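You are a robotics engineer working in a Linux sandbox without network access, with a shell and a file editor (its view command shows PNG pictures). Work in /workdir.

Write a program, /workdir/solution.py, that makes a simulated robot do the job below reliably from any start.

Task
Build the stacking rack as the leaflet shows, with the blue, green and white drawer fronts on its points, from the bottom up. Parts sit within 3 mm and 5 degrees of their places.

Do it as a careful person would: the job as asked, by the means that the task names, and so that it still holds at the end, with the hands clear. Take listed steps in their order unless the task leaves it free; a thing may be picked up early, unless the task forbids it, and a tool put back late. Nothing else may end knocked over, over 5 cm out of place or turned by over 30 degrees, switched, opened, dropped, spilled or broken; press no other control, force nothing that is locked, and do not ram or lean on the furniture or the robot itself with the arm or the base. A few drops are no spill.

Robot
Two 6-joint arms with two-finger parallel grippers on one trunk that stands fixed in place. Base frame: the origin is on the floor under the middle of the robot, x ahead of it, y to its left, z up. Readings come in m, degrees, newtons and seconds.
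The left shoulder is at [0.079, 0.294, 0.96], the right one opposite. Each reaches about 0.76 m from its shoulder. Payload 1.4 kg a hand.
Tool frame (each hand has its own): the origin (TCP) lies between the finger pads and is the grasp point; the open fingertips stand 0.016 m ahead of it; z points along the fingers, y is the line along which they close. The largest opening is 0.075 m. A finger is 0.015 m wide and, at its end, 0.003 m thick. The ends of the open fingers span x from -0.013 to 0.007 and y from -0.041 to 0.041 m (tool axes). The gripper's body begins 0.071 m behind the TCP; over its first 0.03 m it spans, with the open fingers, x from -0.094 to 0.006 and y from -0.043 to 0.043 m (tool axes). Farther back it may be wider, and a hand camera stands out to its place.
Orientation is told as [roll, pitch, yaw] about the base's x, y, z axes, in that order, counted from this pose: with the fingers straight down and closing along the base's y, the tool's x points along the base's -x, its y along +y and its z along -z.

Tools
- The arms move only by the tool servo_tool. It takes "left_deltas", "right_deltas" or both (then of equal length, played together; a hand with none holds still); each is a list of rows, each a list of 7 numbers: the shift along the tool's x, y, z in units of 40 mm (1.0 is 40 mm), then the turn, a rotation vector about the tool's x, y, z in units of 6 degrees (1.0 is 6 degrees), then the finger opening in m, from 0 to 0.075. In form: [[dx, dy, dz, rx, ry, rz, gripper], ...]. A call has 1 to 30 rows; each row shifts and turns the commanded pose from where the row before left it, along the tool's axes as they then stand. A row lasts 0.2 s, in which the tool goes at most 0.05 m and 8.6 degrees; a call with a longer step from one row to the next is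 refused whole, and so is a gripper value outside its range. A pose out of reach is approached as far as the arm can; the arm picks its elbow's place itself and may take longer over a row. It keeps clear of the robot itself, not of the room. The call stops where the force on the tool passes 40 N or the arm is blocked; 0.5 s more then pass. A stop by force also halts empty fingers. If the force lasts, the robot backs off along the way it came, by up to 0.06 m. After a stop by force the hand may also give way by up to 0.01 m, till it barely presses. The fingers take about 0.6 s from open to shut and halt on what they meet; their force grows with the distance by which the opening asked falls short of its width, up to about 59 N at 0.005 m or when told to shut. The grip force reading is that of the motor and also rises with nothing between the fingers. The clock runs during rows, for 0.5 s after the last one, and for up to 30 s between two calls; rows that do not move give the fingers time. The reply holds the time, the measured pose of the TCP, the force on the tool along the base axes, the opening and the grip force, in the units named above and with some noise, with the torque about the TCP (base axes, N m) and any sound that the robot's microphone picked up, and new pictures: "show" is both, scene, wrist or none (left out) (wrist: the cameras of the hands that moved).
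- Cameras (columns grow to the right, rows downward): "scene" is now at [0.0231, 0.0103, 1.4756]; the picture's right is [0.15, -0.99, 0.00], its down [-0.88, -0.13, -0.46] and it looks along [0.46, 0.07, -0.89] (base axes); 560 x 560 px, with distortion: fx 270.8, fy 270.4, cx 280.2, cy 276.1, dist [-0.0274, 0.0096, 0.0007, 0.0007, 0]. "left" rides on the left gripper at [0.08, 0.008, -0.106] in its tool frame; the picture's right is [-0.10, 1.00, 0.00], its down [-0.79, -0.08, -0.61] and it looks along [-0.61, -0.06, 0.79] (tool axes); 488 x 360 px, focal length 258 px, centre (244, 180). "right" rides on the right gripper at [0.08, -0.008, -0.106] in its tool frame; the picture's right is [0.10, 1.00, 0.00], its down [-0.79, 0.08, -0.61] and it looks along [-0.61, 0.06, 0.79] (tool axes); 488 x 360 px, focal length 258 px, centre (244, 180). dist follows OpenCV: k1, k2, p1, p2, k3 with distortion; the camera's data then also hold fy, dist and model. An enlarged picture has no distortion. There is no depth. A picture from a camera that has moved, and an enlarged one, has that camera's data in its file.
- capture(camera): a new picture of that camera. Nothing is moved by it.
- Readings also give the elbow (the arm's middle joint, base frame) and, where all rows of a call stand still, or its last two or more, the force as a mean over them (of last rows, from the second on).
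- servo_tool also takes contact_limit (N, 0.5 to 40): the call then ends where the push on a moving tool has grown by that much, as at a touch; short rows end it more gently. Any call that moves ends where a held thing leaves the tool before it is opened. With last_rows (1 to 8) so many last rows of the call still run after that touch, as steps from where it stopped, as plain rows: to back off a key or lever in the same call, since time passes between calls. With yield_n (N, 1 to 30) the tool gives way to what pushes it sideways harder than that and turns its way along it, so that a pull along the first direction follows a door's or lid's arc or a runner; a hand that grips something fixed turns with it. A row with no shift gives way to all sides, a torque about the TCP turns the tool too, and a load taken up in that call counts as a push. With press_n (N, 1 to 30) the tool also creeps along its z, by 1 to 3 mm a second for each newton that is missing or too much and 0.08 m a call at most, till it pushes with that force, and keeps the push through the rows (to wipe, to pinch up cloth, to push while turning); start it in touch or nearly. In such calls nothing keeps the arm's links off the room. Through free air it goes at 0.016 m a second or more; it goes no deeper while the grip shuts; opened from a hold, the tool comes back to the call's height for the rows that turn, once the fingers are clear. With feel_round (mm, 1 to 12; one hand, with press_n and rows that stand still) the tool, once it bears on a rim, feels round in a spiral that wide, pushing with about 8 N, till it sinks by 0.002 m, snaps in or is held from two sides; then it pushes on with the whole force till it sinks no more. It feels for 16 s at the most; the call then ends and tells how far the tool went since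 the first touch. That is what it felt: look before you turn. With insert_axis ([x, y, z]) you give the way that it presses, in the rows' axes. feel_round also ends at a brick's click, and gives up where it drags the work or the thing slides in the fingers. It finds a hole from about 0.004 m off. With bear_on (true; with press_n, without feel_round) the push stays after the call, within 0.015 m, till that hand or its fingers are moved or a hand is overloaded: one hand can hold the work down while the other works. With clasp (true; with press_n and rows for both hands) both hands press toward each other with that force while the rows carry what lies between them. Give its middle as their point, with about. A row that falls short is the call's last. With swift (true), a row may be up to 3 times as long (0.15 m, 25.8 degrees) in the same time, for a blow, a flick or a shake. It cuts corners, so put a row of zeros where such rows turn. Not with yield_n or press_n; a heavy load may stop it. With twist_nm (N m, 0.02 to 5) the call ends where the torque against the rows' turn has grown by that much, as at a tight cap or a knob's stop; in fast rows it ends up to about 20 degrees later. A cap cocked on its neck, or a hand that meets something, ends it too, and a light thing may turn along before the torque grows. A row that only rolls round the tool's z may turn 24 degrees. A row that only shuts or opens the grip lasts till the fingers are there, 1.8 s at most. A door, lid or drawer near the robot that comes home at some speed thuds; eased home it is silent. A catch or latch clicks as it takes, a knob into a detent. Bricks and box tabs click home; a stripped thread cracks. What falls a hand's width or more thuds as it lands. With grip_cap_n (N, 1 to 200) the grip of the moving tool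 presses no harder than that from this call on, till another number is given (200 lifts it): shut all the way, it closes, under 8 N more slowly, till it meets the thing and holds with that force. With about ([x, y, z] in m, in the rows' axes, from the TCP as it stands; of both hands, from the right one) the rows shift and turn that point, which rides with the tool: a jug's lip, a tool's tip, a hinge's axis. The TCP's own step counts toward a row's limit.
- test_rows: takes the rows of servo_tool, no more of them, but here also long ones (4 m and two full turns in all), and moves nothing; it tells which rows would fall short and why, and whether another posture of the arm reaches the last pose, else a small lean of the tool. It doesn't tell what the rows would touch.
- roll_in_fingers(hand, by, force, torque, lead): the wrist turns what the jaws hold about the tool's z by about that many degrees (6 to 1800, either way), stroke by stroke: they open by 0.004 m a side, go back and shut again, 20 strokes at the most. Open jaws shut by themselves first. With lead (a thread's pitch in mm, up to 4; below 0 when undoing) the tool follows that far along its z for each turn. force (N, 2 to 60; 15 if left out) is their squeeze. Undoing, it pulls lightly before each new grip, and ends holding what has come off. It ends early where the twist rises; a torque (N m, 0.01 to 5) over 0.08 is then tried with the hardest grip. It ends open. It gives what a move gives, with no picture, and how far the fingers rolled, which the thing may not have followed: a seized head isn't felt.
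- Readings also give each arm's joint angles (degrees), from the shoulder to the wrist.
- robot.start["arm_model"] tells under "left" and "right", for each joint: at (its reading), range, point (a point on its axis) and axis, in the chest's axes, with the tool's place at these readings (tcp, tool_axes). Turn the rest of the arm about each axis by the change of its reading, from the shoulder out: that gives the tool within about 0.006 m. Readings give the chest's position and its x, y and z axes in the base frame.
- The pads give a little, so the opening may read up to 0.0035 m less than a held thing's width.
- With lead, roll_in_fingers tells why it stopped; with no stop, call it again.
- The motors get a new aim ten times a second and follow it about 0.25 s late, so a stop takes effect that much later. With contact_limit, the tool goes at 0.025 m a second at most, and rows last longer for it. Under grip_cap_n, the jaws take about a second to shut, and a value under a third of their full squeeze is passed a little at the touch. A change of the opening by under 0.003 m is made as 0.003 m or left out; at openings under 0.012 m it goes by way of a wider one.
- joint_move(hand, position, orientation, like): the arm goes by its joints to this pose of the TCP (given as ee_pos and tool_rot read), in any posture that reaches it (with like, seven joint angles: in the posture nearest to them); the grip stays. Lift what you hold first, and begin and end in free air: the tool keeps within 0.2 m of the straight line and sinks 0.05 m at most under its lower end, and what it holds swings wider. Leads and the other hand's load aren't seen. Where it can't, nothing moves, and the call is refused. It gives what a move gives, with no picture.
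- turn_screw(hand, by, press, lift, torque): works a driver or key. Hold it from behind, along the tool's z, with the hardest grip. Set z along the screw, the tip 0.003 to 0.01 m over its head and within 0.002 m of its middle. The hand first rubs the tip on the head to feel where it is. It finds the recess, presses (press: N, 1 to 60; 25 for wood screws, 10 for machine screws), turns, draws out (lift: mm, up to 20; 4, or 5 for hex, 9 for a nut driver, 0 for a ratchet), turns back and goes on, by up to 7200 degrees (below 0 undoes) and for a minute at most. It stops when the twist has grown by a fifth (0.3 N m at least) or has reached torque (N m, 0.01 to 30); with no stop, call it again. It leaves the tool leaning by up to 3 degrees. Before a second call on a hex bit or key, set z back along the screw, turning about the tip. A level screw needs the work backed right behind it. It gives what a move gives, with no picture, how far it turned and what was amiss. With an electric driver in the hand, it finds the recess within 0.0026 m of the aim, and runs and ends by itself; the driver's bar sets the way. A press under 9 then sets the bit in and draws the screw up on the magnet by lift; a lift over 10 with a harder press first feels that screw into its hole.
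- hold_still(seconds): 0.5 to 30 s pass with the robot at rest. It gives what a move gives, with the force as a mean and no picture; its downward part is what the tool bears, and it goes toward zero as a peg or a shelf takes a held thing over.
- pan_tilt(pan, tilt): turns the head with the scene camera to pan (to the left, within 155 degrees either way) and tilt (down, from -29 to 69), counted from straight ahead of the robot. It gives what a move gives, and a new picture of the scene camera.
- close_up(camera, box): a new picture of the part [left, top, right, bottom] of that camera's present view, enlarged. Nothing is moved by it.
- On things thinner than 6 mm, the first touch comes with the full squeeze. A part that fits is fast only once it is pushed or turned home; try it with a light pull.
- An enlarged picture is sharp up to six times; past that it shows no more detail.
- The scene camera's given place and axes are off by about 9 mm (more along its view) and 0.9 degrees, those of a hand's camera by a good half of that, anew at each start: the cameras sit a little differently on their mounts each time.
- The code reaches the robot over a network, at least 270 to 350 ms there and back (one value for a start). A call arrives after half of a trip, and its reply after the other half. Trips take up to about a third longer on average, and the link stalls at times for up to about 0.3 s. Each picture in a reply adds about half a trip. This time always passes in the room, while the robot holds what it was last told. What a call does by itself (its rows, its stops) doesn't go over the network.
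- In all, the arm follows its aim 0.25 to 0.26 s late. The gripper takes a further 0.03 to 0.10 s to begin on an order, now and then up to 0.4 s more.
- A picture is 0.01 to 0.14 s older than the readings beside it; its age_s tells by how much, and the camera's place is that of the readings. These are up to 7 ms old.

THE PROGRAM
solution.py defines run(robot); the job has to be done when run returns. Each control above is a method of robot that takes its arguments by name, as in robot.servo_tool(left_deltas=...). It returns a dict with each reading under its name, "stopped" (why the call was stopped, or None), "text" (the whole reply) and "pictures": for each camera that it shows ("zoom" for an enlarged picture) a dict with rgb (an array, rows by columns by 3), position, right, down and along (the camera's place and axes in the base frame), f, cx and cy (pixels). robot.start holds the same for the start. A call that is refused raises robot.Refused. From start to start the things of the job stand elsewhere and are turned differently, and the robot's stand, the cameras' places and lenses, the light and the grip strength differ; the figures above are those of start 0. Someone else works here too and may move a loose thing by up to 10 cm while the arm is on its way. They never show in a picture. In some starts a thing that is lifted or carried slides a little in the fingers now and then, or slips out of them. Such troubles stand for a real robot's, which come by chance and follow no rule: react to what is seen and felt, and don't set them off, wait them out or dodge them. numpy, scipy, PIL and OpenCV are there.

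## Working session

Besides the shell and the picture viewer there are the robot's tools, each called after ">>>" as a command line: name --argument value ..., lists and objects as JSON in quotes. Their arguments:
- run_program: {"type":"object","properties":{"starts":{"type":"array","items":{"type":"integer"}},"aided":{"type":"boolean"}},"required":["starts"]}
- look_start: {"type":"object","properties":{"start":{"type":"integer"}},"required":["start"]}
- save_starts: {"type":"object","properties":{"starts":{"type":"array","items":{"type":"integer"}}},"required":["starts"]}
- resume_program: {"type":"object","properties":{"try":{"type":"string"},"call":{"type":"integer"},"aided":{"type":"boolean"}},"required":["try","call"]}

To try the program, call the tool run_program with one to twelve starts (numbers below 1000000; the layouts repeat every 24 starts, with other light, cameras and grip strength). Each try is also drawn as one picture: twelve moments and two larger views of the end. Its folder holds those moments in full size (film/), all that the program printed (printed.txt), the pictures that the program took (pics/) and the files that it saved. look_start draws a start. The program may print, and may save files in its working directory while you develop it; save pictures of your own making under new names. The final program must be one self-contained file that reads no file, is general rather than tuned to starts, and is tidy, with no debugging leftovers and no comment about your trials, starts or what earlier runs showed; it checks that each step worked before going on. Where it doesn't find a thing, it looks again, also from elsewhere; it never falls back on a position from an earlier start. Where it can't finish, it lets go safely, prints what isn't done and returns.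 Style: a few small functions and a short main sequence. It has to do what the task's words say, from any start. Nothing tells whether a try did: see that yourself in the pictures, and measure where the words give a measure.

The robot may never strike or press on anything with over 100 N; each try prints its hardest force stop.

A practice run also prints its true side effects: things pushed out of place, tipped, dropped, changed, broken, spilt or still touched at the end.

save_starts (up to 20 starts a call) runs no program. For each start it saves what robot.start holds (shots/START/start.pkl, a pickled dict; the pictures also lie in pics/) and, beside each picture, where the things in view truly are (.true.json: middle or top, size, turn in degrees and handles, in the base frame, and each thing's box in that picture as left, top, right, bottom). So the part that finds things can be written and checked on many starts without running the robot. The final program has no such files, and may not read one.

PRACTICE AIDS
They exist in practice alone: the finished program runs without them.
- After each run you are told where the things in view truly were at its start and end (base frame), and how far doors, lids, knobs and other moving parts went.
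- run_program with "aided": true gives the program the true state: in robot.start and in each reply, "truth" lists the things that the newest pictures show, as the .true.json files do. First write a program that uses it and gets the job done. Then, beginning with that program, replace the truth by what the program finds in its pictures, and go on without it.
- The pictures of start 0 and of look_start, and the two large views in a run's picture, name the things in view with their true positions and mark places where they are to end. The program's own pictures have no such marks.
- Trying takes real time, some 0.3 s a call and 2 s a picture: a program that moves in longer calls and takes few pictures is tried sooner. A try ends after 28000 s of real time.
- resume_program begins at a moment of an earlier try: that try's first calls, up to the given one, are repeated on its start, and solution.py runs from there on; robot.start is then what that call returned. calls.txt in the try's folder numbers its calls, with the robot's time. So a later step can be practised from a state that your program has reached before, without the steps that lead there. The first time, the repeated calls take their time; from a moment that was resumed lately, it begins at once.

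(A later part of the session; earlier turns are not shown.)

```bash
cd /workdir; sed -n 880,1360p solution.py
```

```text
def detect(world, view, least, balls=NO_BALLS, rivals=()):
    """Seeks each missing part anywhere. A find needs the least weight, and a better share than its rival old pose."""
    for part in sorted(world.missing(), key=lambda part: bool(part.step)):
        search, rival = Search(world, view, part.name, balls), dict(rivals).get(part, 0)
        runs = [search.sightings(level, part.pose()) for level in world.levels()]
        finds = itertools.chain(*runs) if world.base.found else search.sightings()
        finds = [seen for seen in finds if seen.weight > least and seen.share > rival + 0.08]
        if finds:
            search.adopt(part, max(finds, key=lambda seen: seen.rank))


def lies_otherwise(world, view, part, share, balls):
    """Whether a close view shows a long part to lean or to lie on another face; if so, that is adopted."""
    if share > 0.8 or not (part.kind in ('rail', 'tie') or part.tipped()):
        return False
    search = Search(world, view, part.name, balls)
    middle = part.pose() @ shift(*part.shape.solids[0, :3]) @ turn(1, np.pi / 2 * (part.kind == 'post'))
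    place = shift(z=max(middle[2, 3] - world.table.pose()[2, 3] - 16 * MM, 0)) @ world.levelled(middle)
    part.found = False
    seen = search.anyhow(place, LOOKS[part.name][part.kind == 'post'][2])
    part.found = True
    if seen.share < max(0.7, share + 0.12) or seen.pose[:, 2] @ part.pose()[:, 2] > np.cos(5 * DEG):
        return False
    search.adopt(part, seen)
    return True


def detect_rack(world, view):
    """Seeks a rack that is no longer in its place, by its topmost plate."""
    base, plate = world.base, world.plate()
    rack = [base, *(part for part in world.known() if part.parent is base)]
    lift = invert(base.pose()) @ plate.pose()
    for part in rack:
        part.found = False
    for seen in itertools.islice(Search(world, view, plate.name).sightings(lift[2, 3]), 1):
        pose = seen.pose @ turn(2, np.pi * (seen.pose[:, 0] @ plate.pose()[:, 0] < 0)) @ shift(z=-lift[2, 3])
        base.attach(world.table, pose, UNPLACED / 100, pose)
    for part in rack:
        part.found = True


def first_line(mask):
    """The straight line on which most rows of the mask begin."""
    rows = np.flatnonzero(mask.any(1))[::3]
    return np.poly1d(siegelslopes(mask[rows].argmax(1), rows)[:2])


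def map_table(world, view):
    """Maps how far each spot is from the table's edges and from tall things that are not parts."""
    top = world.table.pose()[2, 3]
    light, red, green = np.moveaxis(np.nan_to_num(top_view(view, top), nan=9), -1, 0)
    bare = (np.abs(light + 0.1) < 0.45) & (np.abs(red) < 0.2) & (np.abs(green) < 0.08)
    points = np.dstack([GRID, np.full(GRID.shape[:2], top + MM)]).reshape(-1, 3)
    covered = world.solids().hide(view.camera.pose()[:3, 3], points).reshape(bare.shape)
    usual = bare | (cv2.dilate(covered.astype(np.uint8), np.ones((7, 7))) > 0)
    wide = cv2.morphologyEx(cv2.medianBlur(usual.astype(np.uint8), 5), cv2.MORPH_OPEN, np.ones((25, 25)))
    labels = cv2.connectedComponents(wide)[1]
    wide = labels == np.bincount(labels[covered], minlength=1).argmax()
    rows = slice(cells(np.array([0.7, 0]))[0])
    row, column = np.indices(wide.shape)
    table = ((row > first_line(wide.T)(column)) & (column > first_line(wide[rows])(row))
             & (column[:, ::-1] > first_line(wide[rows, ::-1])(row))).astype(np.uint8)
    strange = cv2.morphologyEx(cv2.medianBlur(table & ~usual, 5), cv2.MORPH_OPEN, np.ones((13, 13)))
    world.inland = cv2.distanceTransform(table, cv2.DIST_L2, 5) * CELL
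    world.leeway = cv2.distanceTransform(1 - strange, cv2.DIST_L2, 5).clip(0, 100) * CELL


def mosaic(robot, camera, columns, rows, width, height):
    """One sharp picture, pieced together from enlarged pictures of the boxes at those columns and rows."""
    tiles = [robot.close_up(camera=camera, box=[u, v, u + width, v + height])['pictures']['zoom']
             for v in rows for u in columns]
    f, middle = tiles[1]['f'], np.array([900.0, 600.0])
    rgb = np.zeros((1200, 1800, 3), np.uint8)
    for tile in tiles:
        scale = f / tile['f']
        warp = np.c_[scale * np.eye(2), middle - 0.5 - scale * (np.array([tile['cx'], tile['cy']]) - 0.5)]
        cv2.warpAffine(tile['rgb'], warp, rgb.shape[1::-1], rgb, cv2.INTER_LINEAR, cv2.BORDER_TRANSPARENT)
    left, top, width, height = cv2.boundingRect(rgb.max(2))
    return dict(tiles[1], rgb=rgb[top:top + height, left:left + width], cx=middle[0] - left, cy=middle[1] - top)


def camera_pose(picture):
    pose = shift(*picture['position'])
    pose[:3, :3] = Rotation.from_matrix(np.stack([picture[key] for key in ('right', 'down', 'along')], 1)).as_matrix()
    return pose


# ---------------------------------------------------------------- the arms

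STIFFNESS = np.array([80, 80, 80, 10, 10, 10.0])            # N m a radian
SHAKE = np.outer([0.8, -0.62, 0.46, -0.32, 0.2, -0.1, 0], [1, 0, 0, 0, 1, 1]) * DEG  # frees joints from friction
LEANS = np.arange(-40, 20) * DEG
STRAIGHT = 15 * DEG                                         # with a straighter elbow the arm is unsteady
CRUISE = 0.11                                               # over the table; clears a standing post
DETOURS = [(up, back) for up in (0, 0.03, 0.06, 0.1, 0.15, 0.21) for back in (0, 0.06, 0.14)]
WEIGHTS = {'front': 2.6, 'post': 0.6, 'rail': 0.25, 'tie': 0.3, 'base': 0.0}  # N


def ball_row(a, b, radius):
    """Balls that fill the space between two centres (mm)."""
    count = 1 + int(np.ceil(norm(np.subtract(b, a)) / (1.4 * radius)))
    return np.c_[np.linspace(a, b, count), np.full(count, radius)] * MM


FINGER = np.concatenate([ball_row((6.5 - r, r, z), (back + r, r, z), r) for z, back, r in (
    (14.3, -6.5, 1.7), (10.5, -10, 2.2), (5.5, -14, 2.9), (-1, -19, 3.7), (-9, -26, 4.9), (-19, -36, 6.5),
    (-32, -52, 9.5), (-50, -92, 14))])
HAND = np.concatenate([*(ball_row((-6, y, -77), (-85, y, -77), 14) for y in (-33, -11, 11, 33)),
                       ball_row((-44, 0, -110), (-44, 0, -175), 30), ball_row((-85, -15, -97), (-85, 15, -97), 15),
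                       ball_row((-5, 0, -122), (65, 0, -122), 9), ball_row((86, -8, -122), (86, 8, -122), 15)])
LINKS = {2: ball_row((0, 0, 0), (0, 0, 252), 38),
         3: np.r_[ball_row((-45, 0, 74), (-80, 0, 74), 32), ball_row((-45, 0, 30), (-45, 0, 30), 35)]}


def place_balls(poses, balls):
    centres = apply(poses, balls[:, :3])
    return np.concatenate([centres, np.broadcast_to(balls[:, 3:], centres.shape[:-1] + (1,))], -1)


def hand_balls(opening):
    finger = FINGER + [0, opening / 2, 0, 0]
    return np.r_[finger, finger * [1, -1, 1, 1], HAND]


class Arm:
    """One arm: where its tool truly is, and how to bring it somewhere.

    Joint angles are those of the readings; poses are true ones.
    """

    def __init__(self, robot, world, side):
        self.robot, self.world, self.side, self.held, self.grips, self.balks = robot, world, side, None, None, 0
        belief, start = world.belief, robot.start
        self.linkage = Linkage(start['arm_model'][side], np.array(start['chest position']))
        self.root = Frame(belief, None, np.eye(4), spread(2, 2, 2, 0.1, 0.1, 0.1))
        self.offset, self.drift = Angles(belief, np.eye(6) * (2.5 * DEG) ** 2), Angles(belief, DRIFT)
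        self.aim = self.reading(start)
        self.q, self.width = self.linkage.inverse(self.aim), start[side + '_grip_width']
        self.opening, self.lag = self.width, np.zeros(6)
        mount = invert(self.aim) @ camera_pose(start['pictures'][side])
        self.camera = Frame(belief, self, mount, spread(4, 4, 5, 0.7, 0.7, 0.7))
        self.home = np.array([90 if side == 'left' else -90, 0, 80, 80, 0, 0]) * DEG

    def reading(self, reply):
        pose = shift(*reply[self.side + '_ee_pos'])
        pose[:3, :3] = Rotation.from_euler('xyz', reply[self.side + '_tool_rot'], degrees=True).as_matrix()
        return pose @ turn(1, np.pi)

    def true(self, q):
        return q + self.offset.value + self.drift.value

    def pose(self, q=None):
        return self.root.pose() @ self.linkage.forward(self.true(self.q if q is None else q))

    def level_axes(self):
        """Ahead, aside and up for the hand, as columns."""
        aside = unit(self.pose()[:3, 1] * (X + Y))
        return np.c_[np.cross(aside, Z), aside, Z]

    def jacobian(self):
        out, screws = self.root.jacobian(), self.linkage.screws(self.true(self.q))
        out[:, self.offset.slot] = out[:, self.drift.slot] = adjoint(self.root.pose()) @ screws
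        return out

    def joints(self, poses):
        return self.linkage.inverse(invert(self.root.pose()) @ poses) - self.true(0)

    def room(self, q):
        """The angle that is left to the nearest joint limit, or to a nearly straight elbow."""
        straight = np.minimum(q, self.true(q))[..., 2] - self.linkage.bend - STRAIGHT
        return np.minimum(np.minimum(q - self.linkage.low, self.linkage.high - q).min(-1), straight)

    def allowed(self, q):
        """The nearest joint angles that may be asked for."""
        lack = np.maximum(self.linkage.bend + STRAIGHT - DEG - q[..., 2:3], 0)
        return np.clip(q + lack * [0, -0.5, 1, -0.5, 0, 0], self.linkage.low + 1.5 * DEG, self.linkage.high - 1.5 * DEG)

    def nearest(self, poses):
        """Joint angles for poses in free air; to reach them, the tool leans about its TCP as little as will do."""
        x, y, z = np.moveaxis(poses[..., None, :3, 3], -1, 0)
        pivots = shift(x, y, z) @ turn(2, np.arctan2(y - self.linkage.hub[1], x - self.linkage.hub[0]))
        q = self.joints(pivots @ turn(1, LEANS) @ invert(pivots) @ poses[..., None, :, :])
        best = (np.abs(LEANS) + 8 * np.maximum(4 * DEG - self.room(q), 0)).argmin(-1)
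        return self.allowed(np.take_along_axis(q, best[..., None, None], -2)[..., 0, :])

    def load(self):
        """Small balls along the held part's edges, in the tool's axes."""
        points = apply(self.held.local, self.held.shape.edges[::3, :3]) if self.held else NO_BALLS[:, :3]
        return np.c_[points, np.full(len(points), MM)]

    def balls(self, q, opening, load=NO_BALLS):
        """The space that the arm takes up, with a load that is given in the tool's axes."""
        frames = [self.root.pose() @ frame for frame in self.linkage.frames(self.true(q))]
        return np.concatenate([place_balls(frames[-1], np.r_[hand_balls(opening), load]),
                               *(place_balls(frames[link], balls) for link, balls in LINKS.items())], -2)

    def space(self, q, opening):
        """The arm's balls with a margin that grows away from the fingers, and those of the hand's way down."""
        balls = self.balls(q, opening)
        far = norm(balls[..., :3] - self.pose(q)[..., None, :3, 3])
        balls[..., 3] += np.clip(0.06 * far - 2 * MM, 0, 0.012)
        hand = balls[..., 2 * len(FINGER):, :][..., :len(HAND), :]
        return np.concatenate([balls, *(hand + [0, 0, up, 0] for up in (0.03, 0.06))], -2)

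    def droop(self, q):
        """How far the held part's weight bends each joint."""
        if not self.held:
            return np.zeros(6)
        force, centre = WEIGHTS[self.held.kind] * Z, (self.pose(q) @ self.held.local)[:3, 3]
        return self.linkage.screws(self.true(q)).T @ np.r_[force, np.cross(centre, force)] / STIFFNESS

    def lead(self, q):
        """Where to aim so that the tool, with its lag and load, comes to rest at those joint angles."""
        pose = self.linkage.forward(self.allowed(q) + self.droop(q))
        pose = upright(pose) @ from_step(self.lag) @ invert(upright(pose)) @ pose
        return self.linkage.forward(self.allowed(self.linkage.inverse(pose)))

    def learn(self, goal, share, most):
        """Adds a share of the tool's miss to the lag, up to the most in shift and in turn."""
        miss = np.r_[(goal - self.pose())[:3, 3], to_step(goal @ invert(self.pose()))[3:]]
        self.lag = np.clip(self.lag + share * miss, -np.repeat(most, 3), np.repeat(most, 3))

    def drive(self, path, opening=None, rest=1, show=False):
        """Follows joint angles row by row. Gives the reply."""
        if any(self.room(q) < -30 * DEG for q in path):
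            raise Trouble(f'the way leads out of the {self.side} arm\'s reach')
        self.opening = np.clip(self.opening if opening is None else opening, 0, 0.075)
        rows = []
        for aim in map(self.lead, path):
            while norm(to_step(invert(self.aim) @ aim)) > 1e-6:
                step = to_step(invert(self.aim) @ aim)
                step /= np.ceil(max(norm(step[:3]) / 0.048, norm(step[3:]) / (8.3 * DEG)))
                rows.append([*(step[:3] / 0.04), *(step[3:] / (6 * DEG)), self.opening])
                self.aim = self.aim @ from_step(step)
        rows += [[0, 0, 0, 0, 0, 0, self.opening]] * max(rest, not rows)
        for first in range(0, len(rows), 30):
            deltas = {self.side + '_deltas': np.array(rows[first:first + 30], float).tolist()}
            reply = self.robot.servo_tool(**deltas, show='wrist' if show and first + 30 >= len(rows) else 'none')
            self.sense(reply)
            if reply['stopped'] or 'out of reach' in reply['text']:
                self.regain(reply)
                raise Trouble(f"the {self.side} arm fell short: {reply['stopped'] or 'out of reach'}")
        self.world.brush(place_balls(self.pose(), hand_balls(self.width)))
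        return reply

    def sense(self, reply):
        q = self.linkage.inverse(self.reading(reply))
        keep = np.exp(-np.abs(q - self.q).max() / (30 * DEG) - 0.01)
        self.drift.value *= keep
        self.world.belief.loosen(self.drift, (1 - keep ** 2) * DRIFT, keep)
        self.q, self.width = q, reply[self.side + '_grip_width']

    def regain(self, reply):
        """After a stop the robot's aim is unknown, so it is set to where the tool stands."""
        self.aim = self.reading(reply)
        with contextlib.suppress(self.robot.Refused):
            self.sense(self.robot.joint_move(hand=self.side, position=reply[self.side + '_ee_pos'],
                                             orientation=reply[self.side + '_tool_rot'],
                                             like=reply[self.side + '_joint angles']))

    def sweep(self, a, b, step=0.035):
        """Joint angles that lead evenly from one posture to another."""
        poses = self.linkage.forward(np.linspace(a, b, 6))
        steps = np.array([to_step(invert(one) @ other) for one, other in zip(poses, poses[1:])])
        count = int(np.ceil(5 * max(norm(steps[:, :3]).max(), 0.3 * norm(steps[:, 3:]).max(), 1e-6) / step))
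        return np.linspace(a, b, count + 1)[1:]

    def route(self, goal, opening):
        """A path to the goal's joint angles that keeps clear of everything."""
        solids, load = self.world.solids(self.held), self.load()
        ends = self.pose(np.array([self.q, goal]))[:, :3, 3]

        @functools.cache
        def tightest(a, b):
            path = self.sweep(a, b, 0.015)
            away = norm(self.pose(path)[:, None, :3, 3] - ends).min(1)
            gaps = self.world.clearance(self.balls(path, opening, load), solids).min(1)
            return gaps[gaps < 0.35 * away - 2 * MM].min(initial=np.inf)

        def stations(q):
            out = turn(2, q[0])[:3, 0]
            moves = np.array([up * Z - back * out for up, back in DETOURS])
            found = np.r_[[q], self.nearest(shift(*moves[1:].T) @ self.pose(q))]
            balls = self.balls(found, opening, load)
            low = np.maximum(self.world.table.pose()[2, 3] + CRUISE - (balls[..., 2] - balls[..., 3]).min(1), 0)
            brink = np.maximum(0.08 - self.world.inland[cells(self.pose(found)[:, :3, 3])], 0) * bool(self.held)
            return zip(norm(moves) + 5 * low * (norm(ends[0, :2] - ends[1, :2]) > 0.06) + 2 * brink, found)

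        pairs = sorted(itertools.product(stations(self.q), stations(goal)), key=lambda pair: pair[0][0] + pair[1][0])
        for gap, ((_, a), (_, b)) in itertools.product((0.022, 0.01, 0.003, -0.003), pairs):
            if all(tightest(tuple(one), tuple(other)) > gap for one, other in ((self.q, a), (b, goal), (a, b))):
                return np.concatenate([self.sweep(self.q, a), self.sweep(a, b), self.sweep(b, goal)])
        raise Trouble(f'the {self.side} arm has no clear path')

    def travel(self, goal, opening=None):
        self.drive(self.route(goal, max(self.width, opening or 0)), opening)

    def descend(self, path, show):
        """Follows a path close to the parts, unless more than the fingers would come near the rack on it."""
        balls = self.balls(path, 0)[:, 2 * len(FINGER):]
        rack = Solids(part.planned() for part in self.world.known() if part.step)
        if (rack.distance(balls[..., :3], 0.07) - balls[..., 3]).min() < 2 * MM:
            raise Trouble(f'the {self.side} hand would knock against the rack')
        return self.drive(path, show=show)

    def hover(self, goal, learning):
        """Comes down on the goal from just above it, and learns by how much the tool lags."""
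        down = self.allowed(self.joints(shift(z=np.linspace(8 * MM, 0, len(SHAKE))) @ goal))
        reply = self.descend(np.r_[self.sweep(self.q, down[0], 0.025), down + SHAKE], True)
        self.learn(goal, learning, (15 * MM, 3 * DEG))
        return reply

    def plumb(self, goal, start, end, step, show=False, up=Z):
        """Moves straight between two heights over the goal, and at the end no longer bears what it holds."""
        heights = np.linspace(start, end, 2 + int(abs(end - start) / step))[1:]
        path = self.joints(shift(*np.outer(up, heights)) @ goal)
        return self.descend(np.r_[path, path[-1] - np.outer([0.5, 1], self.droop(path[-1]))], show)

    def rise(self, height, up=Z):
        """Goes straight up, slowly at first, as far as the joints allow."""
        heights = np.r_[3, 6, 10, 15, 21, 28, np.arange(40, 200, 15)] * MM
        self.drive(self.nearest(shift(*np.outer(up, heights[heights <= height + MM])) @ self.pose()))

    def grip(self, opening):
        self.drive([], opening, rest=3)

    def picture(self):
        """A reply with a picture that is taken once the arm is at rest."""
        return self.drive([], show=True)

    def fingers(self):
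        """The balls of the hand that can be in its camera's view."""
        return place_balls(self.pose(), hand_balls(self.width)[:2 * len(FINGER) + 24])

    def view(self, reply):
        return View(reply['pictures'][self.side], self.camera)

    def look(self, reply, doubts=(), limit=0.5):
        """Brings the world up to date with the hand camera's picture in the reply."""
        return self.world.observe(self.view(reply), self.fingers(), doubts, limit)


# ---------------------------------------------------------------- grips

GAPE = 14 * MM      # how much wider than a part the fingers open
TIGHT = 2.5         # the cost of a grip that may well fail
ASIDE = 4.0         # the cost of having to put a part aside; an easy grip costs about 0.3
RELAY = 5.5         # the cost of laying a part down and taking it anew


class Grips:
    """Ways to hold a kind of part, as tool poses in its axes.

    A grip may come in askew, from its entry pose; the jaws then swing the part square.
    A blind grip will not do for seating the part, since the camera would not see the pins.
    Grips for a fallen part go in and out along the fingers. They come with rests: pairs of a pose in which
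    the part can be let go, and the one into which it then drops.
    """

    def __init__(self, kind, symmetry, rows, rests=None):
        self.shape, self.turns = SHAPES[kind], turn(2, np.arange(symmetry) * 2 * np.pi / symmetry)
        self.rests = rests
        own = Solids([(self.shape, np.eye(4))])
        clear = [row for row in rows if (own.distance(apply(row[0], HAND[:, :3]), 0.05) > HAND[:, 3] + 5 * MM).all()]
        self.poses, self.swings, self.widths, self.spans, self.costs, self.blind = map(np.array, zip(*clear or rows))
        self.entries = self.swings[:, -1] @ self.poses


def grip_row(x, y, floor, heading, pitch, width, cost=0.0, by_tip=False, skew=0, back=0, blind=False):
    """A grip at (x, y) with the fingertips at the floor's height, or drawn back from there along the fingers.

    With by_tip the fingertips are at (x, y), and not the TCP.
    """
    tool = turn(1, np.pi - pitch * DEG)
    tips = apply(tool, np.array([[6.5, 0, 16], [-5, 0, 16], [0, 0, 16]]))
    lead = by_tip * tips[0 if pitch > 15 else 2, 0]
    pose = shift(x * MM, y * MM, (floor - tips[:, 2].min()) * MM) @ turn(2, heading * DEG) @ shift(-lead * MM) @ tool
    swing = shift(x * MM) @ turn(2, np.linspace(0, skew, 4) * DEG) @ shift(-x * MM)
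    span = width / np.cos(skew * DEG) + 30 * abs(np.tan(skew * DEG))
    cost += 0.6 * ((pitch - 15) / 40) ** 2 + abs(skew) / 30
    return pose @ shift(z=-back * MM), swing, width * MM, span * MM, cost, blind


def fallen_rows(rest, places, floor, width, cost, skews=(0,)):
    """Grips from above, from either end, on a part that lies tipped over. The cost depends on the lean along it."""
    rows = [grip_row(x, 0, floor, heading, pitch, width, cost(pitch if heading else -pitch) + (x / 70) ** 2, True, skew)
            for x in places for heading in (0, 180) for pitch in (-42, -32, -15, 0, 15, 30, 42, 54)
            for skew in skews if pitch > 20 or not skew]
    return [(invert(rest) @ pose, invert(rest) @ swing @ rest, *others) for pose, swing, *others in rows]


PITCHES = (-40, -25, -10, 0, 10, 18, 26, 34, 42, 48, 54)
GRIPS = {
    'base': Grips('base', 2, [grip_row(x, y, 24, heading, pitch, 10) for x, y in PINS[:2]
                              for heading in range(0, 360, 20) for pitch in (0, 15, 30, 42, 50)]),
    'rail': Grips('rail', 2, [*(grip_row(x, 0, 3, 0, pitch, 26, (x / 50) ** 2, True)
                                for x in (-68, -45, -20, 0, 20, 45) for pitch in PITCHES[1:-1]),
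                              *(grip_row(x, 0, 6.5, 0, 54, 26, (x / 50) ** 2 + 1, True) for x in (-45, -20, 0, 20)),
                              *(grip_row(x, 0, 3, 0, pitch, 26, (x / 50) ** 2, True, skew)
                                for x in (-58, -30, 0) for pitch in PITCHES[5:-1] for skew in (-35, -20, 20, 35))]),
    'tie': Grips('tie', 2, [grip_row(x, 0, 6.5, 0, pitch, 25, ((x + 32) / 25) ** 2 + (pitch / 45) ** 2, True,
                                     blind=x > -20 or pitch < 10)
                            for x in (-70, -45, -32, -12, 12) for pitch in PITCHES[1:]]),
    'post': Grips('post', 24, [*(grip_row(0, 0, 35, 0, pitch, 22) for pitch in PITCHES),
                               *(grip_row(0, 0, 35, 0, pitch, 22, 1.5, back=11) for pitch in (-42, -36, 54, 60))]),
    'front': Grips('front', 2, [grip_row(0, 0, 22 + back / 2, heading, pitch, 22,
                                         abs(np.cos(heading * DEG)) ** 0.5 * (pitch / 32) ** 2 + back / 3, back=back)
                                for heading in range(0, 180, 15)
                                for pitch, back in (*((pitch, 0) for pitch in PITCHES[2:]), (58, 3), (61, 6))]),
}
RAKES = Grips('tie', 2, [grip_row(-72, 0, 3, 0, pitch, 25, 0, True) for pitch in PITCHES[5:]])
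PRESSES = Grips('tie', 2, [grip_row(x, 0, 12, heading, pitch, 0, abs(x) / 30 + (pitch / 25) ** 2, True)
                           for x in (0, -20) for heading in range(0, 180, 30) for pitch in PITCHES[3:-1]])
# A rail or tie is righted by taking it by its faces and letting it go tilted so far that it drops on its bottom.
FALLEN = {
    'rail': Grips('rail', 2, [*fallen_rows(TIPPED['rail'][0], (-60, 0, 60), 16, 12, lambda _: 0),
                              *fallen_rows(TIPPED['rail'][2], (-60, 0, 60), 4, 27, lambda _: RELAY),
                              *fallen_rows(TIPPED['rail'][4], (-60, 0, 60), 13, 26, lambda _: RELAY)],
                  [(tipped(0, 45, 6, 13.5), np.eye(4)), *((tipped(0, angle, 6, height), TIPPED['rail'][2])
                                                        for angle, height in ((138.5, 13), (165, 16)))]),
    'tie': Grips('tie', 2, fallen_rows(TIPPED['tie'][0], (-70, -35, 0, 35, 70), 15.5, 12, lambda _: 0),
                 [(tipped(0, 45, 6, 13), np.eye(4))]),
    'post': Grips('post', 24, [*fallen_rows(TIPPED['post'][0], (-22, 20), 3.5, 22, lambda lean: RELAY * (lean < 30)),
                               *fallen_rows(TIPPED['post'][0], (0,), 3.5, 22, lambda lean: RELAY * (lean < 30),
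                                            skews=(-40, 0, 40)),
                               *fallen_rows(TIPPED['post'][0], (48,), 5, 10, lambda lean: RELAY)],
                  [(rest, rest) for rest in (np.eye(4), TIPPED['post'][0])]),
}

LEVEL = [(np.eye(4), np.eye(4))]


def slanted(shape, pose, rotation):
    """The pose on the table, turned in the shape's own axes and raised till no edge is under the table's top."""
    pose = pose @ from_step(np.r_[0, 0, 0, rotation])
    return shift(z=-apply(pose, shape.edges[:, :3])[:, 2].min(initial=0)) @ pose


def grips_for(part):
    return FALLEN[part.kind] if part.tipped() and part.kind in FALLEN else GRIPS[part.kind]


class Scene:
    """What has to be kept clear of: fixed things, and parts that can be put aside at a cost.

    That costs more for a front, which needs much room, and for a part that has proved hard to move.
    """

    def __init__(self, world, fixed, movable=()):
        self.world, self.placed, self.fixed = world, fixed, Solids(fixed)
        self.movable = {part: Solids([part.placed()]) for part in movable}
        self.tolls = {part: ASIDE * (1 + 2 * part.stuck + (part.kind == 'front') / 2) for part in movable}

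    def gaps(self, balls):
        return {part: solids.distance(balls[..., :3], 0.07) - balls[..., 3] for part, solids in self.movable.items()}

    def blockers(self, balls):
        return [part for part, gaps in self.gaps(balls).items() if gaps.min() <= 0]

    def arm_cost(self, balls):
        """A cost for each set of balls that grows as things come near; infinite if a fixed thing is in the way."""
        def nearness(gaps):
            cost = 12 * (balls[..., 3] * np.clip(1 - gaps / (16 * MM), 0, 1) ** 3).sum(-1)
            return np.where(gaps.min(-1) > 0, np.minimum(cost, ASIDE - 1), np.inf)

        return (nearness(self.world.clearance(balls, self.fixed))
                + sum(np.minimum(nearness(gaps), self.tolls[part]) for part, gaps in self.gaps(balls).items()))

    def ground_cost(self, balls):
        """The same for a part that slides over the table."""
        edge = np.minimum(self.world.inland[cells(balls)], self.world.leeway[cells(balls)])
        free = (np.minimum(edge, self.fixed.distance(balls[..., :3], 0.07)) > balls[..., 3]).all(-1)
        tolls = sum(self.tolls[part] * (gaps.min(-1) <= 0) for part, gaps in self.gaps(balls).items())
        return np.where(free, tolls, np.inf)


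def ground(shape, poses, margin):
    """Balls that cover the ground under a run of poses."""
    balls = place_balls(poses, shape.ground + [0, 0, 0, margin])
    return balls.reshape(balls.shape[:-3] + (-1, 4))
```

```bash
cd /workdir; sed -n 1360,1830p solution.py
```

```text
    return balls.reshape(balls.shape[:-3] + (-1, 4))


def posture_cost(arm, tools, rise):
    """Joint angles for the tool poses, and a cost that grows near the limits, there or the rise higher."""
    q = arm.joints(tools)
    room = np.minimum(arm.room(q), arm.room(arm.joints(shift(z=rise) @ tools)) + 2 * DEG)
    return q, np.where(room > 4 * DEG, 2 * np.exp(-np.abs(room) / (6 * DEG)), np.inf)


def grip_costs(arms, grips, pose, scene=None, taking=False, useful=None, rise=0.02, gape=GAPE):
    """How awkward each arm, turn of the part and grip is at the pose; infinite where it can't be."""
    poses = pose[..., None, :, :] @ grips.turns
    costs = np.full(pose.shape[:-2] + (len(arms), len(grips.turns), len(grips.poses)), np.inf)
    for i, arm in enumerate(arms):
        chosen = np.flatnonzero(np.isfinite(grips.costs if useful is None else useful[i]))
        tools = poses[..., None, :, :] @ (grips.entries if taking else grips.poses)[chosen]
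        q, cost = posture_cost(arm, tools, rise)
        openings = (grips.spans if taking else grips.widths)[chosen] + gape
        for opening in np.unique(openings) if scene else ():
            these = np.isfinite(cost) & (openings == opening)
            if these.any():
                cost[these] += scene.arm_cost(arm.space(q[these], opening))
        costs[..., i, :, :][..., chosen] = cost + taking * grips.costs[chosen]
    askew = grips.spans > grips.widths
    if scene and taking and askew.any():
        swung = poses[:, None, None] @ grips.swings[askew, 1:]
        costs[..., askew] += scene.ground_cost(ground(grips.shape, swung, 5 * MM))
    return costs


def cheapest(costs):
    return np.unravel_index(np.argmin(costs), costs.shape)


# ---------------------------------------------------------------- the leaflet

class Descent:
    """How a part is lowered onto a seat (mm).

    It is lined up above the seat to within a tolerance, let go at the drop's height after a push beyond it,
    and has arrived if it is lower than a limit and nearer than the slack. Threading has two heights: the aim
    at which the part bears lightly on its pins, and the one under which they have entered. With a lean
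    (degrees) the part is held tilted away from the rack's middle, which keeps the fingers off the front.
    """

    def __init__(self, above, tolerance, push, limit, slack=9.0, drop=0, sight=30, gape=GAPE,
                 pinned=False, threading=(), tries=6, lean=0):
        self.above, self.tolerance, self.push, self.limit = above * MM, tolerance * MM, push * MM, limit * MM
        self.slack, self.drop, self.gape, self.pinned = slack * MM, drop * MM, gape, pinned
        self.rise, self.sight = self.above - self.drop + 8 * MM, self.above + sight * MM
        self.threading, self.tries, self.lean = [height * MM for height in threading], tries, lean * DEG


DESCENTS = {'rail': Descent(34, 1.4, 2.5, 22, pinned=True, threading=(19, 24.5)),
            'tie': Descent(22, 1.2, 2, 11.7, 6, drop=13, sight=10, gape=-5 * MM, pinned=True, threading=(10.5, 11.7),
                           lean=7),
            'post': Descent(22, 1.4, 2.5, 10, pinned=True),
            'front': Descent(7, 1.3, 2, 4, 2), 'covered': Descent(7, 1.3, 2, 4, 2, sight=8),
            'table': Descent(18, 4, 4, 8, 14, tries=2), 'hook': Descent(12, 2, 2.5, 4.5)}


class Step:
    """One part's seat in the base's axes, the pose in which it is brought there, and the part that is in it."""

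    def __init__(self, name, x, y, z, heading=0):
        self.name, self.kind = name, name.split()[-1]
        self.seat, self.descent = shift(x * MM, y * MM, z * MM) @ turn(2, heading * DEG), DESCENTS[self.kind]
        self.aim = self.seat @ turn(0, -np.sign(y) * self.descent.lean)
        self.part, self.tries, self.presses = None, 0, 0

    def done(self):
        return bool(self.part and self.part.step is self)

    def offset(self):
        """How far its part is off the seat; a front's turn counts, too."""
        pose = invert(self.seat) @ self.part.local
        return max(norm(pose[:3, 3]), 0.035 * abs(pose[1, 0]) * (self.kind == 'front'))


def leaflet():
    """The steps in the leaflet's order, in groups that are checked together; among like parts the order is free.

    A group begins with the parts that its work rests on or may shift.
    """
    groups, below = [], []
    for name, z in zip(FRONTS, (20, 94, 168)):
        rails, front = [Step('rail', x, 0, z, 90) for x in (-85, 85)], Step(name, 0, 0, z + 22)
        groups += [[*below, *rails], [*rails, front], [front, *(Step('post', x, y, z + 12) for x, y in PINS)]]
        below = groups[-1]
    groups[-1][1:] = [Step('tie', 0, y, 180) for y in (-64, 64)]
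    return groups


# ---------------------------------------------------------------- plans

class Hold:
    """One arm and one grip: the cheapest in a table of costs by arm, turn of the part and grip."""

    def __init__(self, arms, grips, costs):
        self.side, twist, self.row = cheapest(costs)
        self.arm, self.grips, self.cost = arms[self.side], grips, costs.min()
        self.turn, self.width, self.span = grips.turns[twist], grips.widths[self.row], grips.spans[self.row]
        self.pose, self.entry = self.turn @ grips.poses[self.row], self.turn @ grips.entries[self.row]

    def only(self, costs):
        """The table with nothing left in it but this arm and grip."""
        kept = np.full_like(costs, np.inf)
        kept[self.side, :, self.row] = costs[self.side, :, self.row]
        return kept

    def space(self, poses, gape=GAPE):
        """What the arm takes up when it holds the part at the poses."""
        return self.arm.space(self.arm.joints(poses @ self.pose), self.width + gape).reshape(-1, 4)

    def entry_space(self, pose):
        """What the arm and the swinging part take up as the part is gripped."""
        swing = ground(self.grips.shape, pose @ self.turn @ self.grips.swings[self.row, 1:], 5 * MM)
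        return np.r_[self.arm.space(self.arm.joints(pose @ self.entry), self.span + GAPE),
                     swing if self.span > self.width else NO_BALLS]


# A way to rake a rail. With a use, the tie first has to be laid so that it can be taken for that.
Pull = collections.namedtuple('Pull', 'cost rail point heading way tie hold space use', defaults=[None] * 8)


def free_spots(world, shape, rest, solids, avoid, random):
    """Poses on the table that are clear of the solids and of the balls to avoid, and the gap around each."""
    x, y, heading = random.uniform((0.2, -0.7, 0), (0.7, 0.95, 2 * np.pi), (int(3000 * len(shape.ground) ** 0.7), 3)).T
    spots = world.table.pose() @ shift(x, y) @ turn(2, heading) @ rest
    balls = place_balls(spots, shape.ground)
    edge = np.minimum(world.inland[cells(balls)], world.leeway[cells(balls)]) - 10 * MM
    gaps = (np.minimum(edge, solids.distance(balls[..., :3], 0.07)) - balls[..., 3]).min(1)
    top, avoid = world.table.pose()[2, 3] + shape.edges[:, 2].max(), np.r_[avoid, world.shunned]
    for ball in avoid[avoid[:, 2] - avoid[:, 3] < top + 10 * MM]:
        near = np.flatnonzero((gaps > 0) & (norm(spots[:, :2, 3] - ball[:2]) < 0.2))
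        across = np.maximum(norm(balls[near, :, :2] - ball[:2]) - balls[near, :, 3], 0).min(1)
        gaps[near] = np.minimum(gaps[near], np.hypot(across, max(ball[2] - top, 0)) - ball[3] + 4 * MM)
    kept = np.flatnonzero(gaps > 12 * MM)[:500]
    return spots[kept], gaps[kept]


def trail(pose, point, ways, slowness):
    """Poses through which a part swings into line as it is pulled along each way by one of its points."""
    ways = ways[..., None, :] * np.linspace(0, 1, 9)[:, None]
    first = bearing(-pose[:3, :2] @ point) - bearing(-ways[..., -1:, :])
    lag = np.tan(first / 2)
    angles = 2 * (np.arctan(lag * np.exp(-norm(ways) / slowness)) - np.arctan(lag))
    return shift(ways[..., 0], ways[..., 1]) @ pose @ shift(*point) @ turn(2, angles) @ shift(*-point)


def hook_pose(rail, point, heading):
    """A tie's pose, sloping down along the heading, with its far hole on the rail's point."""
    return upright(rail @ shift(*point, 16 * MM)) @ turn(2, heading) @ turn(1, 10 * DEG) @ shift(-85 * MM)


# ---------------------------------------------------------------- taking and putting

NUDGED = spread(6, 6, 0.2, 0.1, 0.1, 4)
SLID = spread(6, 1.5, 6, 2, 7, 3)
RESTING = spread(1.5, 1.5, 0.1, 0.05, 0.05, 1.5)
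UNSURE = spread(1, 1, 3, 1.5, 1.5, 0.7)
RAISED = spread(0.5, 0.5, 6, 2, 2, 0.3)
PINNED = spread(0.35, 0.35, 0.2, 0.15, 0.15, 0.2)
DRAGGED = spread(12, 12, 0.1, 0.05, 0.05, 8)

# Ahead, aside and up: where to aim try by try.
FEELERS = np.array([[0, 0, 0], [0, 0, 0], [2.5, 0, 0], [0, 2, 0], [0, -2, 0], [-2.5, 0, 0]]) * MM
# A search for pins: circles that shrink, with a wag about the upright axis.
SPIRAL = np.array([shift(*turn(2, i * 45 * DEG)[:3, 0] * size * 6.5 * MM)
                   @ turn(2, np.sin(i * 72 * DEG) * size * 2.5 * DEG) for i, size in enumerate(np.linspace(1, 0, 21))])
HOOKING = 20 * MM   # how far under its place a hook is aimed, so that it stays on


def approach(arm, tool, height, opening=None):
    """Travels to a place well above the tool pose, and takes a picture there."""
    arm.travel(arm.nearest(shift(z=height) @ tool), opening)
    return arm.picture()


def withdraw(arm, height):
    """Goes straight up, and takes a picture there."""
    arm.rise(height)
    return arm.picture()


def check_place(arm, reply, part, doubt=NUDGED, anyhow=False):
    """Looks at a part that is not held, and at everything else in sight. With anyhow, it may lie on any face."""
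    share = arm.look(reply, {part: part.doubt(doubt)}).get(part, 0)
    if anyhow and lies_otherwise(arm.world, arm.view(reply), part, share, arm.fingers()):
        raise Trouble(f'the {part.name} lies otherwise than it seemed')
    if share < 0.5:
        part.misses += 2
        arm.world.vacant += [part.pose()] * part.slides()
        raise Trouble(f'the {part.name} is not where it was expected')


def check_hold(arm, reply, target=None):
    """Looks at the held part, which may have slid, and at what it is to go onto. The table takes it unseen."""
    part, world = arm.held, arm.world
    to_pin = 66 * MM - (invert(part.local) @ shift(z=16 * MM))[2, 3]
    if part.kind == 'post' and arm.width < 14 * MM and to_pin > 8 * MM:
        part.attach(arm, part.pose() @ shift(z=-to_pin), SLID, arm.pose())
        raise Trouble('the post has slid off its grip')
    world.belief.loosen(part, part.carry(spread(0.4, 0.1, 0.4, 0.1, 0.3, 0.15), arm.pose()))
    shares = arm.look(reply, {part: part.carry(SLID, arm.pose())})
    if arm.width < 3 * MM or (shares.get(part, 1) < 0.45 and target is not world.table):
        raise Trouble(f'the {part.name} has slipped')
    below = [share for other, share in shares.items() if target in (other, other.parent)]
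    if isinstance(target, Part) and below and np.mean(below) < 0.5:
        target.misses += 2
        raise Trouble(f'the {target.name} is not where it was expected')
    if target is world.base and shares.get(world.plate(), 1) < 0.45:
        raise Trouble(f'the {world.plate().name} has been shifted')


def reach_for(hold, part, opening, tolerance=1.8 * MM):
    """Brings the fingers down to the hold's entry pose on the part."""
    def entry():
        return part.pose() @ hold.entry

    def miss():
        way = (arm.pose() - entry())[:3, 3]
        return norm(np.cross(way, up)), way @ up

    arm, up = hold.arm, -entry()[:3, 2] if hold.grips.rests else Z
    doubt = LEANING if part.parent is arm.world.base else NUDGED
    check_place(arm, approach(arm, entry(), 0.07, opening), part, doubt, anyhow=True)
    for learning in (1.0, 0.6, 0.5, 0.5):
        check_place(arm, arm.hover(shift(*0.022 * up) @ entry(), learning), part)
        if miss()[0] < tolerance and abs(miss()[1] - 0.022) < 3 * MM:
            break
    if miss()[0] > GAPE / 2:
        raise Trouble(f'the fingers cannot be brought to the {part.name}')
    arm.plumb(entry(), 0.022, 0, 6 * MM, up=up)
    if miss()[1] > 1.5 * MM:
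        arm.plumb(entry(), 0, -min(miss()[1], 5 * MM), 0.01, up=up)


def clasp(hold, part):
    """Shuts the fingers on the part. Gives its pose in the tool's axes."""
    arm = hold.arm
    reach_for(hold, part, hold.span + GAPE)
    sits = invert(arm.pose()) @ part.pose() @ hold.entry @ invert(hold.pose)
    sits[1, 3] = invert(hold.pose)[1, 3]
    arm.grip(0.0)
    if not hold.width - 5 * MM < arm.width < hold.width + 3 * MM:
        arm.grip(hold.span + GAPE)
        raise Trouble(f'the fingers missed the {part.name}')
    return sits


def draw_out(arm):
    """If a fitted front overhangs the held part, slides the part clear of it by the shortest free way."""
    part, world, rise = arm.held, arm.world, np.outer(np.arange(4, 50, 4) * MM, Z)
    fronts = Solids(other.planned() for other in world.known() if other.kind == 'front' and other.step)
    if fronts.distance(apply(shift(*rise.T) @ part.pose(), part.shape.edges[:, :3]), 0.01).min() > -MM:
        return
    ways = np.outer(np.arange(1, 7) * 0.015, turn(2, np.arange(0, 360, 30) * DEG)[:, :3, 0]).reshape(-1, 1, 3)
    slides = ways * np.linspace(0, 1, 8)[:, None] + rise[0]
    moves = shift(*np.moveaxis(np.concatenate([slides, ways + rise], 1), -1, 0))
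    gaps = world.clearance(place_balls(moves, arm.balls(arm.q, arm.width, arm.load())), world.solids(part)).min(-1)
    best = (norm(ways[:, 0]) + 3 * np.maximum(8 * MM - gaps, 0).sum(-1)).argmin()
    arm.drive(arm.nearest(shift(*slides[best].T) @ arm.pose()))


def take(hold, part):
    """Grips the part, lifts it, and checks how it sits in the fingers."""
    arm, sits = hold.arm, clasp(hold, part)
    part.attach(arm, arm.pose() @ sits, spread(2, 0.7, 2, 1, 1.5, 1.5), arm.pose())
    arm.held, arm.grips, arm.balks = part, hold.grips, 0
    draw_out(arm)
    check_hold(arm, withdraw(arm, 0.015 if arm.world.covered(part) else 0.04))


def misfit(part, seat):
    """How far the part's ends are from the seat: sideways, and in height."""
    misses = part.ends(part.pose()) - part.ends(seat)
    return norm(misses[:, :2]).max(), misses[:, 2].max()


def best_turn(arm, seat, descent):
    """Of the held part's equal poses at the seat, the one that suits the arm best."""
    part, world = arm.held, arm.world
    turns = GRIPS[part.kind].turns
    tools = shift(z=descent.drop) @ seat @ turns @ invert(part.local)
    q = arm.joints(tools)
    room = np.minimum(arm.room(q), arm.room(arm.joints(shift(z=descent.above - descent.drop) @ tools)) + 2 * DEG)
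    costs = np.where(room > -2 * DEG, np.exp(-np.maximum(room, -2 * DEG) / (4 * DEG)) * 2, np.inf)
    gaps = world.clearance(arm.balls(q, arm.width + descent.gape), Solids(map(Part.planned, world.known(part))))
    costs += np.where(gaps.min(1) > -2.5 * MM, np.exp(-np.maximum(gaps, 0) / (6 * MM)).mean(1) * 30, np.inf)
    costs[((seat @ turns)[..., 0] @ part.pose()[:, 0] < 0) & world.covered(part)] = np.inf
    if not np.isfinite(costs.min()):
        raise Trouble(f'the {part.name} cannot be brought to its place as it is held')
    return turns[costs.argmin()]


def line_up(arm, frame, seat, descent):
    """Holds the part right above the seat, by sight."""
    for learning in (1.0, 0.6, 0.5, 0.4, 0.4, 0.4):
        goal = frame.pose() @ seat @ invert(arm.held.local)
        check_hold(arm, arm.hover(shift(z=descent.above) @ goal, learning), frame)
        aside, height = misfit(arm.held, frame.pose() @ seat)
        if aside < descent.tolerance and abs(height - descent.above) < 3 * MM:
            return
    if aside > descent.tolerance + 4 * MM:
        raise Trouble(f'the {arm.held.name} cannot be lined up')


def sink(arm, frame, aim, seat, descent):
    """Goes down to the aim, and tells whether the part has arrived.

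    One with two holes first bears lightly on its pins, and is circled there till they slip in.
    """
    def under(limit):
        aside, height = misfit(arm.held, frame.pose() @ seat)
        return aside < descent.slack and height < limit

    def lower(start, end):
        check_hold(arm, arm.plumb(place @ hand, start, end, 3 * MM, show=True), frame)

    place, hand, end = frame.pose() @ aim, invert(arm.held.local), descent.drop - descent.push
    touch, entered = descent.threading or (end, descent.limit)
    lower(descent.above, touch)
    centre = touch * Z
    for _ in range(4 * bool(descent.threading)):
        if not under(entered):
            centre -= 0.6 * (arm.held.pose() - frame.pose() @ aim)[:3, 3] * (X + Y) + 1.5 * MM * Z
            check_hold(arm, arm.drive(arm.joints(shift(*centre) @ place @ SPIRAL @ hand), show=True), frame)
    if touch > end and under(entered):
        lower(touch, end)
    return under(descent.limit)


def put(arm, frame, seat, descent):
    """Lowers the held part onto a seat that is given in the frame's axes. Gives the seat as it was met.

    Before each try a rail or tie is held off to the outside, where the camera can see the pins.
    """
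    part = arm.held
    seat = seat @ best_turn(arm, frame.pose() @ seat, descent)
    outside = shift(*0.025 * unit(seat[:3, 3] * (X + Y)) * (descent.pinned and part.kind != 'post'))
    for feeler in FEELERS[:descent.tries] * descent.pinned:
        check_hold(arm, approach(arm, frame.pose() @ outside @ seat @ invert(part.local), descent.sight), frame)
        aim = shift(*arm.level_axes() @ feeler @ frame.pose()[:3, :3]) @ seat
        line_up(arm, frame, aim, descent)
        if sink(arm, frame, aim, seat, descent):
            return seat
        check_hold(arm, withdraw(arm, descent.above - misfit(part, frame.pose() @ seat)[1] + 0.01), frame)
        arm.world.belief.loosen(frame, spread(1, 1, 0, 0, 0, 0.5) * isinstance(frame, Part))
    raise Trouble(f'the {part.name} does not go home')


def release(arm, frame, seat, descent):
    """Opens the fingers, draws them up, and looks for the part at the seat. One that had fallen is sought anew."""
    part = arm.held
    cov, doubt = (RAISED, 4 * UNSURE) if descent.pinned else (RESTING, 4 * RESTING)
    arm.grip(arm.width + max(descent.gape + 2 * MM, 3.5 * MM))
    arm.held = None
    part.attach(frame, frame.pose() @ seat, cov, upright(frame.pose() @ seat))
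    if arm.grips.rests:
        part.found = False
        arm.rise(0.028, -arm.pose()[:3, 2])
        arm.rise(0.04)
    else:
        check_place(arm, withdraw(arm, 0.055), part, doubt)


def set_down(arm, spot):
    """Puts the held part on the table. A spot that it cannot be lowered onto is shunned from then on.

    If that happens twice, the fault lies with the hold, and the part is let go there as it is.
    """
    world, part, descent = arm.world, arm.held, DESCENTS['table']
    part.laid += 1
    try:
        release(arm, world.table, put(arm, world.table, invert(world.table.pose()) @ spot, descent), descent)
    except Trouble:
        if arm.held:
            world.shunned, arm.balks = np.r_[world.shunned, ground(part.shape, spot[None], 0)], arm.balks + 1
        if arm.held and arm.balks > 1 and norm((part.pose() - spot)[:2, 3]) < 0.04:
            let_go(arm)
            part.found = False
        raise


def let_go(arm):
    """Lowers the held part onto whatever is under it, and opens the fingers."""
    part = arm.held
    points = apply(shift(z=-np.arange(0, 0.4, 4 * MM)) @ part.pose(), part.shape.edges[:, :3])
    gaps = np.minimum(points[..., 2] - arm.world.table.pose()[2, 3], arm.world.solids(part).distance(points, 0.07))
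    depths = np.arange((gaps.min(1) < 0).argmax() + 1) * 4 * MM
    with contextlib.suppress(Trouble):
        arm.drive(arm.nearest(shift(z=-depths) @ arm.pose()))
    arm.grip(arm.width + GAPE)
    part.attach(arm.world.base, part.pose(), LEANING / 4, upright(part.pose()))
    arm.held = None
    arm.rise(0.055)


def press(hold, part, seat):
    """Pushes a part that hangs on its pins down to the seat, with shut fingers."""
    arm = hold.arm
    reach_for(hold, part, 0.0)
    arm.plumb(part.pose() @ hold.entry, 0, -misfit(part, seat)[1] - 12 * MM, 4 * MM)
    part.attach(part.parent, seat, RAISED, seat)
    arm.rise(0.01)
    check_place(arm, withdraw(arm, 0.055), part, 4 * UNSURE)
    part.misses = 2


def drag(hold, part, poses):
    """Slides the part over the table. The joints give under the load, so the aim leads by as much."""
    arm, table = hold.arm, hold.arm.world.table
    tools = poses @ invert(poses[0]) @ part.pose()
    sits = clasp(hold, part)
    way = arm.joints(tools @ invert(sits))
    count = 1 + int(norm((poses[-1] - poses[0])[:3, 3]) / 0.05)
    path = np.concatenate([way[:1], *(np.linspace(a, b, count + 1)[1:] for a, b in zip(way, way[1:])), way[[-1, -1]]])
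    try:
        for a, b in zip(path, path[1:]):
            arm.drive(np.linspace(a, b, 3)[1:])
            arm.lag *= 0.93
            arm.learn(arm.pose(b), 0.7, (0.06, 8 * DEG))
    finally:
        arm.lag = np.zeros(6)
        arm.drive([arm.q])
        pose = arm.world.levelled(arm.pose() @ sits)
        part.attach(table, pose, DRAGGED, pose)
        arm.grip(hold.span + 2 * GAPE)
    arm.rise(0.1)
    part.misses = 2


def tow(arm, rail, point, heading, way):
    """Hooks the held tie over one of the rail's points, bears down on it, and pulls the rail along the way."""
    hook = put(arm, rail, invert(rail.pose()) @ hook_pose(rail.pose(), point, heading), DESCENTS['hook'])
    tool, end = rail.pose() @ hook @ invert(arm.held.local), trail(rail.pose(), point, way, 0.16)[-1]
    arm.drive(arm.joints(shift(z=-np.linspace(0.25, 1, 4) * HOOKING) @ tool))
    along = np.outer(np.linspace(0, 1, 2 + int(norm(way) / (6 * MM))), way)
    arm.drive(arm.joints(shift(*(along - HOOKING * Z).T) @ tool))
    rail.attach(arm.world.table, end, spread(4, 4, 0.1, 0.05, 0.05, 15), upright(end @ shift(*point)))
    arm.rise(0.055)


# ---------------------------------------------------------------- the job

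# Postures for learning an arm's errors, and the range of those for seeking: turn aside, distance, height, pitch,
# side tilt, roll.
SIGHTS = [(0, 0.30, 0.24, 0, 0, 0), (-20, 0.38, 0.19, 10, 15, 45), (20, 0.38, 0.19, 10, -15, -45),
          (0, 0.48, 0.17, 25, 0, 0), (0, 0.28, 0.15, 20, 0, 0)]
LOOKOUTS = (-60, 0.28, 0.22, -20, -20, -115), (60, 0.62, 0.34, 35, 20, 115)
SURE, LIKELY = 0.7, 0.55    # the share of a part's edges that has to match for it to be in its place
HANDY = 1.2                 # the cost of the hardest seat, up to which the base stands well


class Job:
    """Decides what to do next. Each move's method does one thing, and gives True once nothing is left to do."""

    def __init__(self, robot):
        self.robot, self.world, self.head = robot, World(), None
        self.arms = [Arm(robot, self.world, side) for side in ('left', 'right')]
        self.base, self.site = self.world.base, None
        self.groups = leaflet()
        self.steps = list(dict.fromkeys(step for group in self.groups for step in group))
        self.random, self.failed, self.failures, self.sought = np.random.default_rng(0), False, 0, 0

    # Looking

    def park(self, *but):
        for arm in self.arms:
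```

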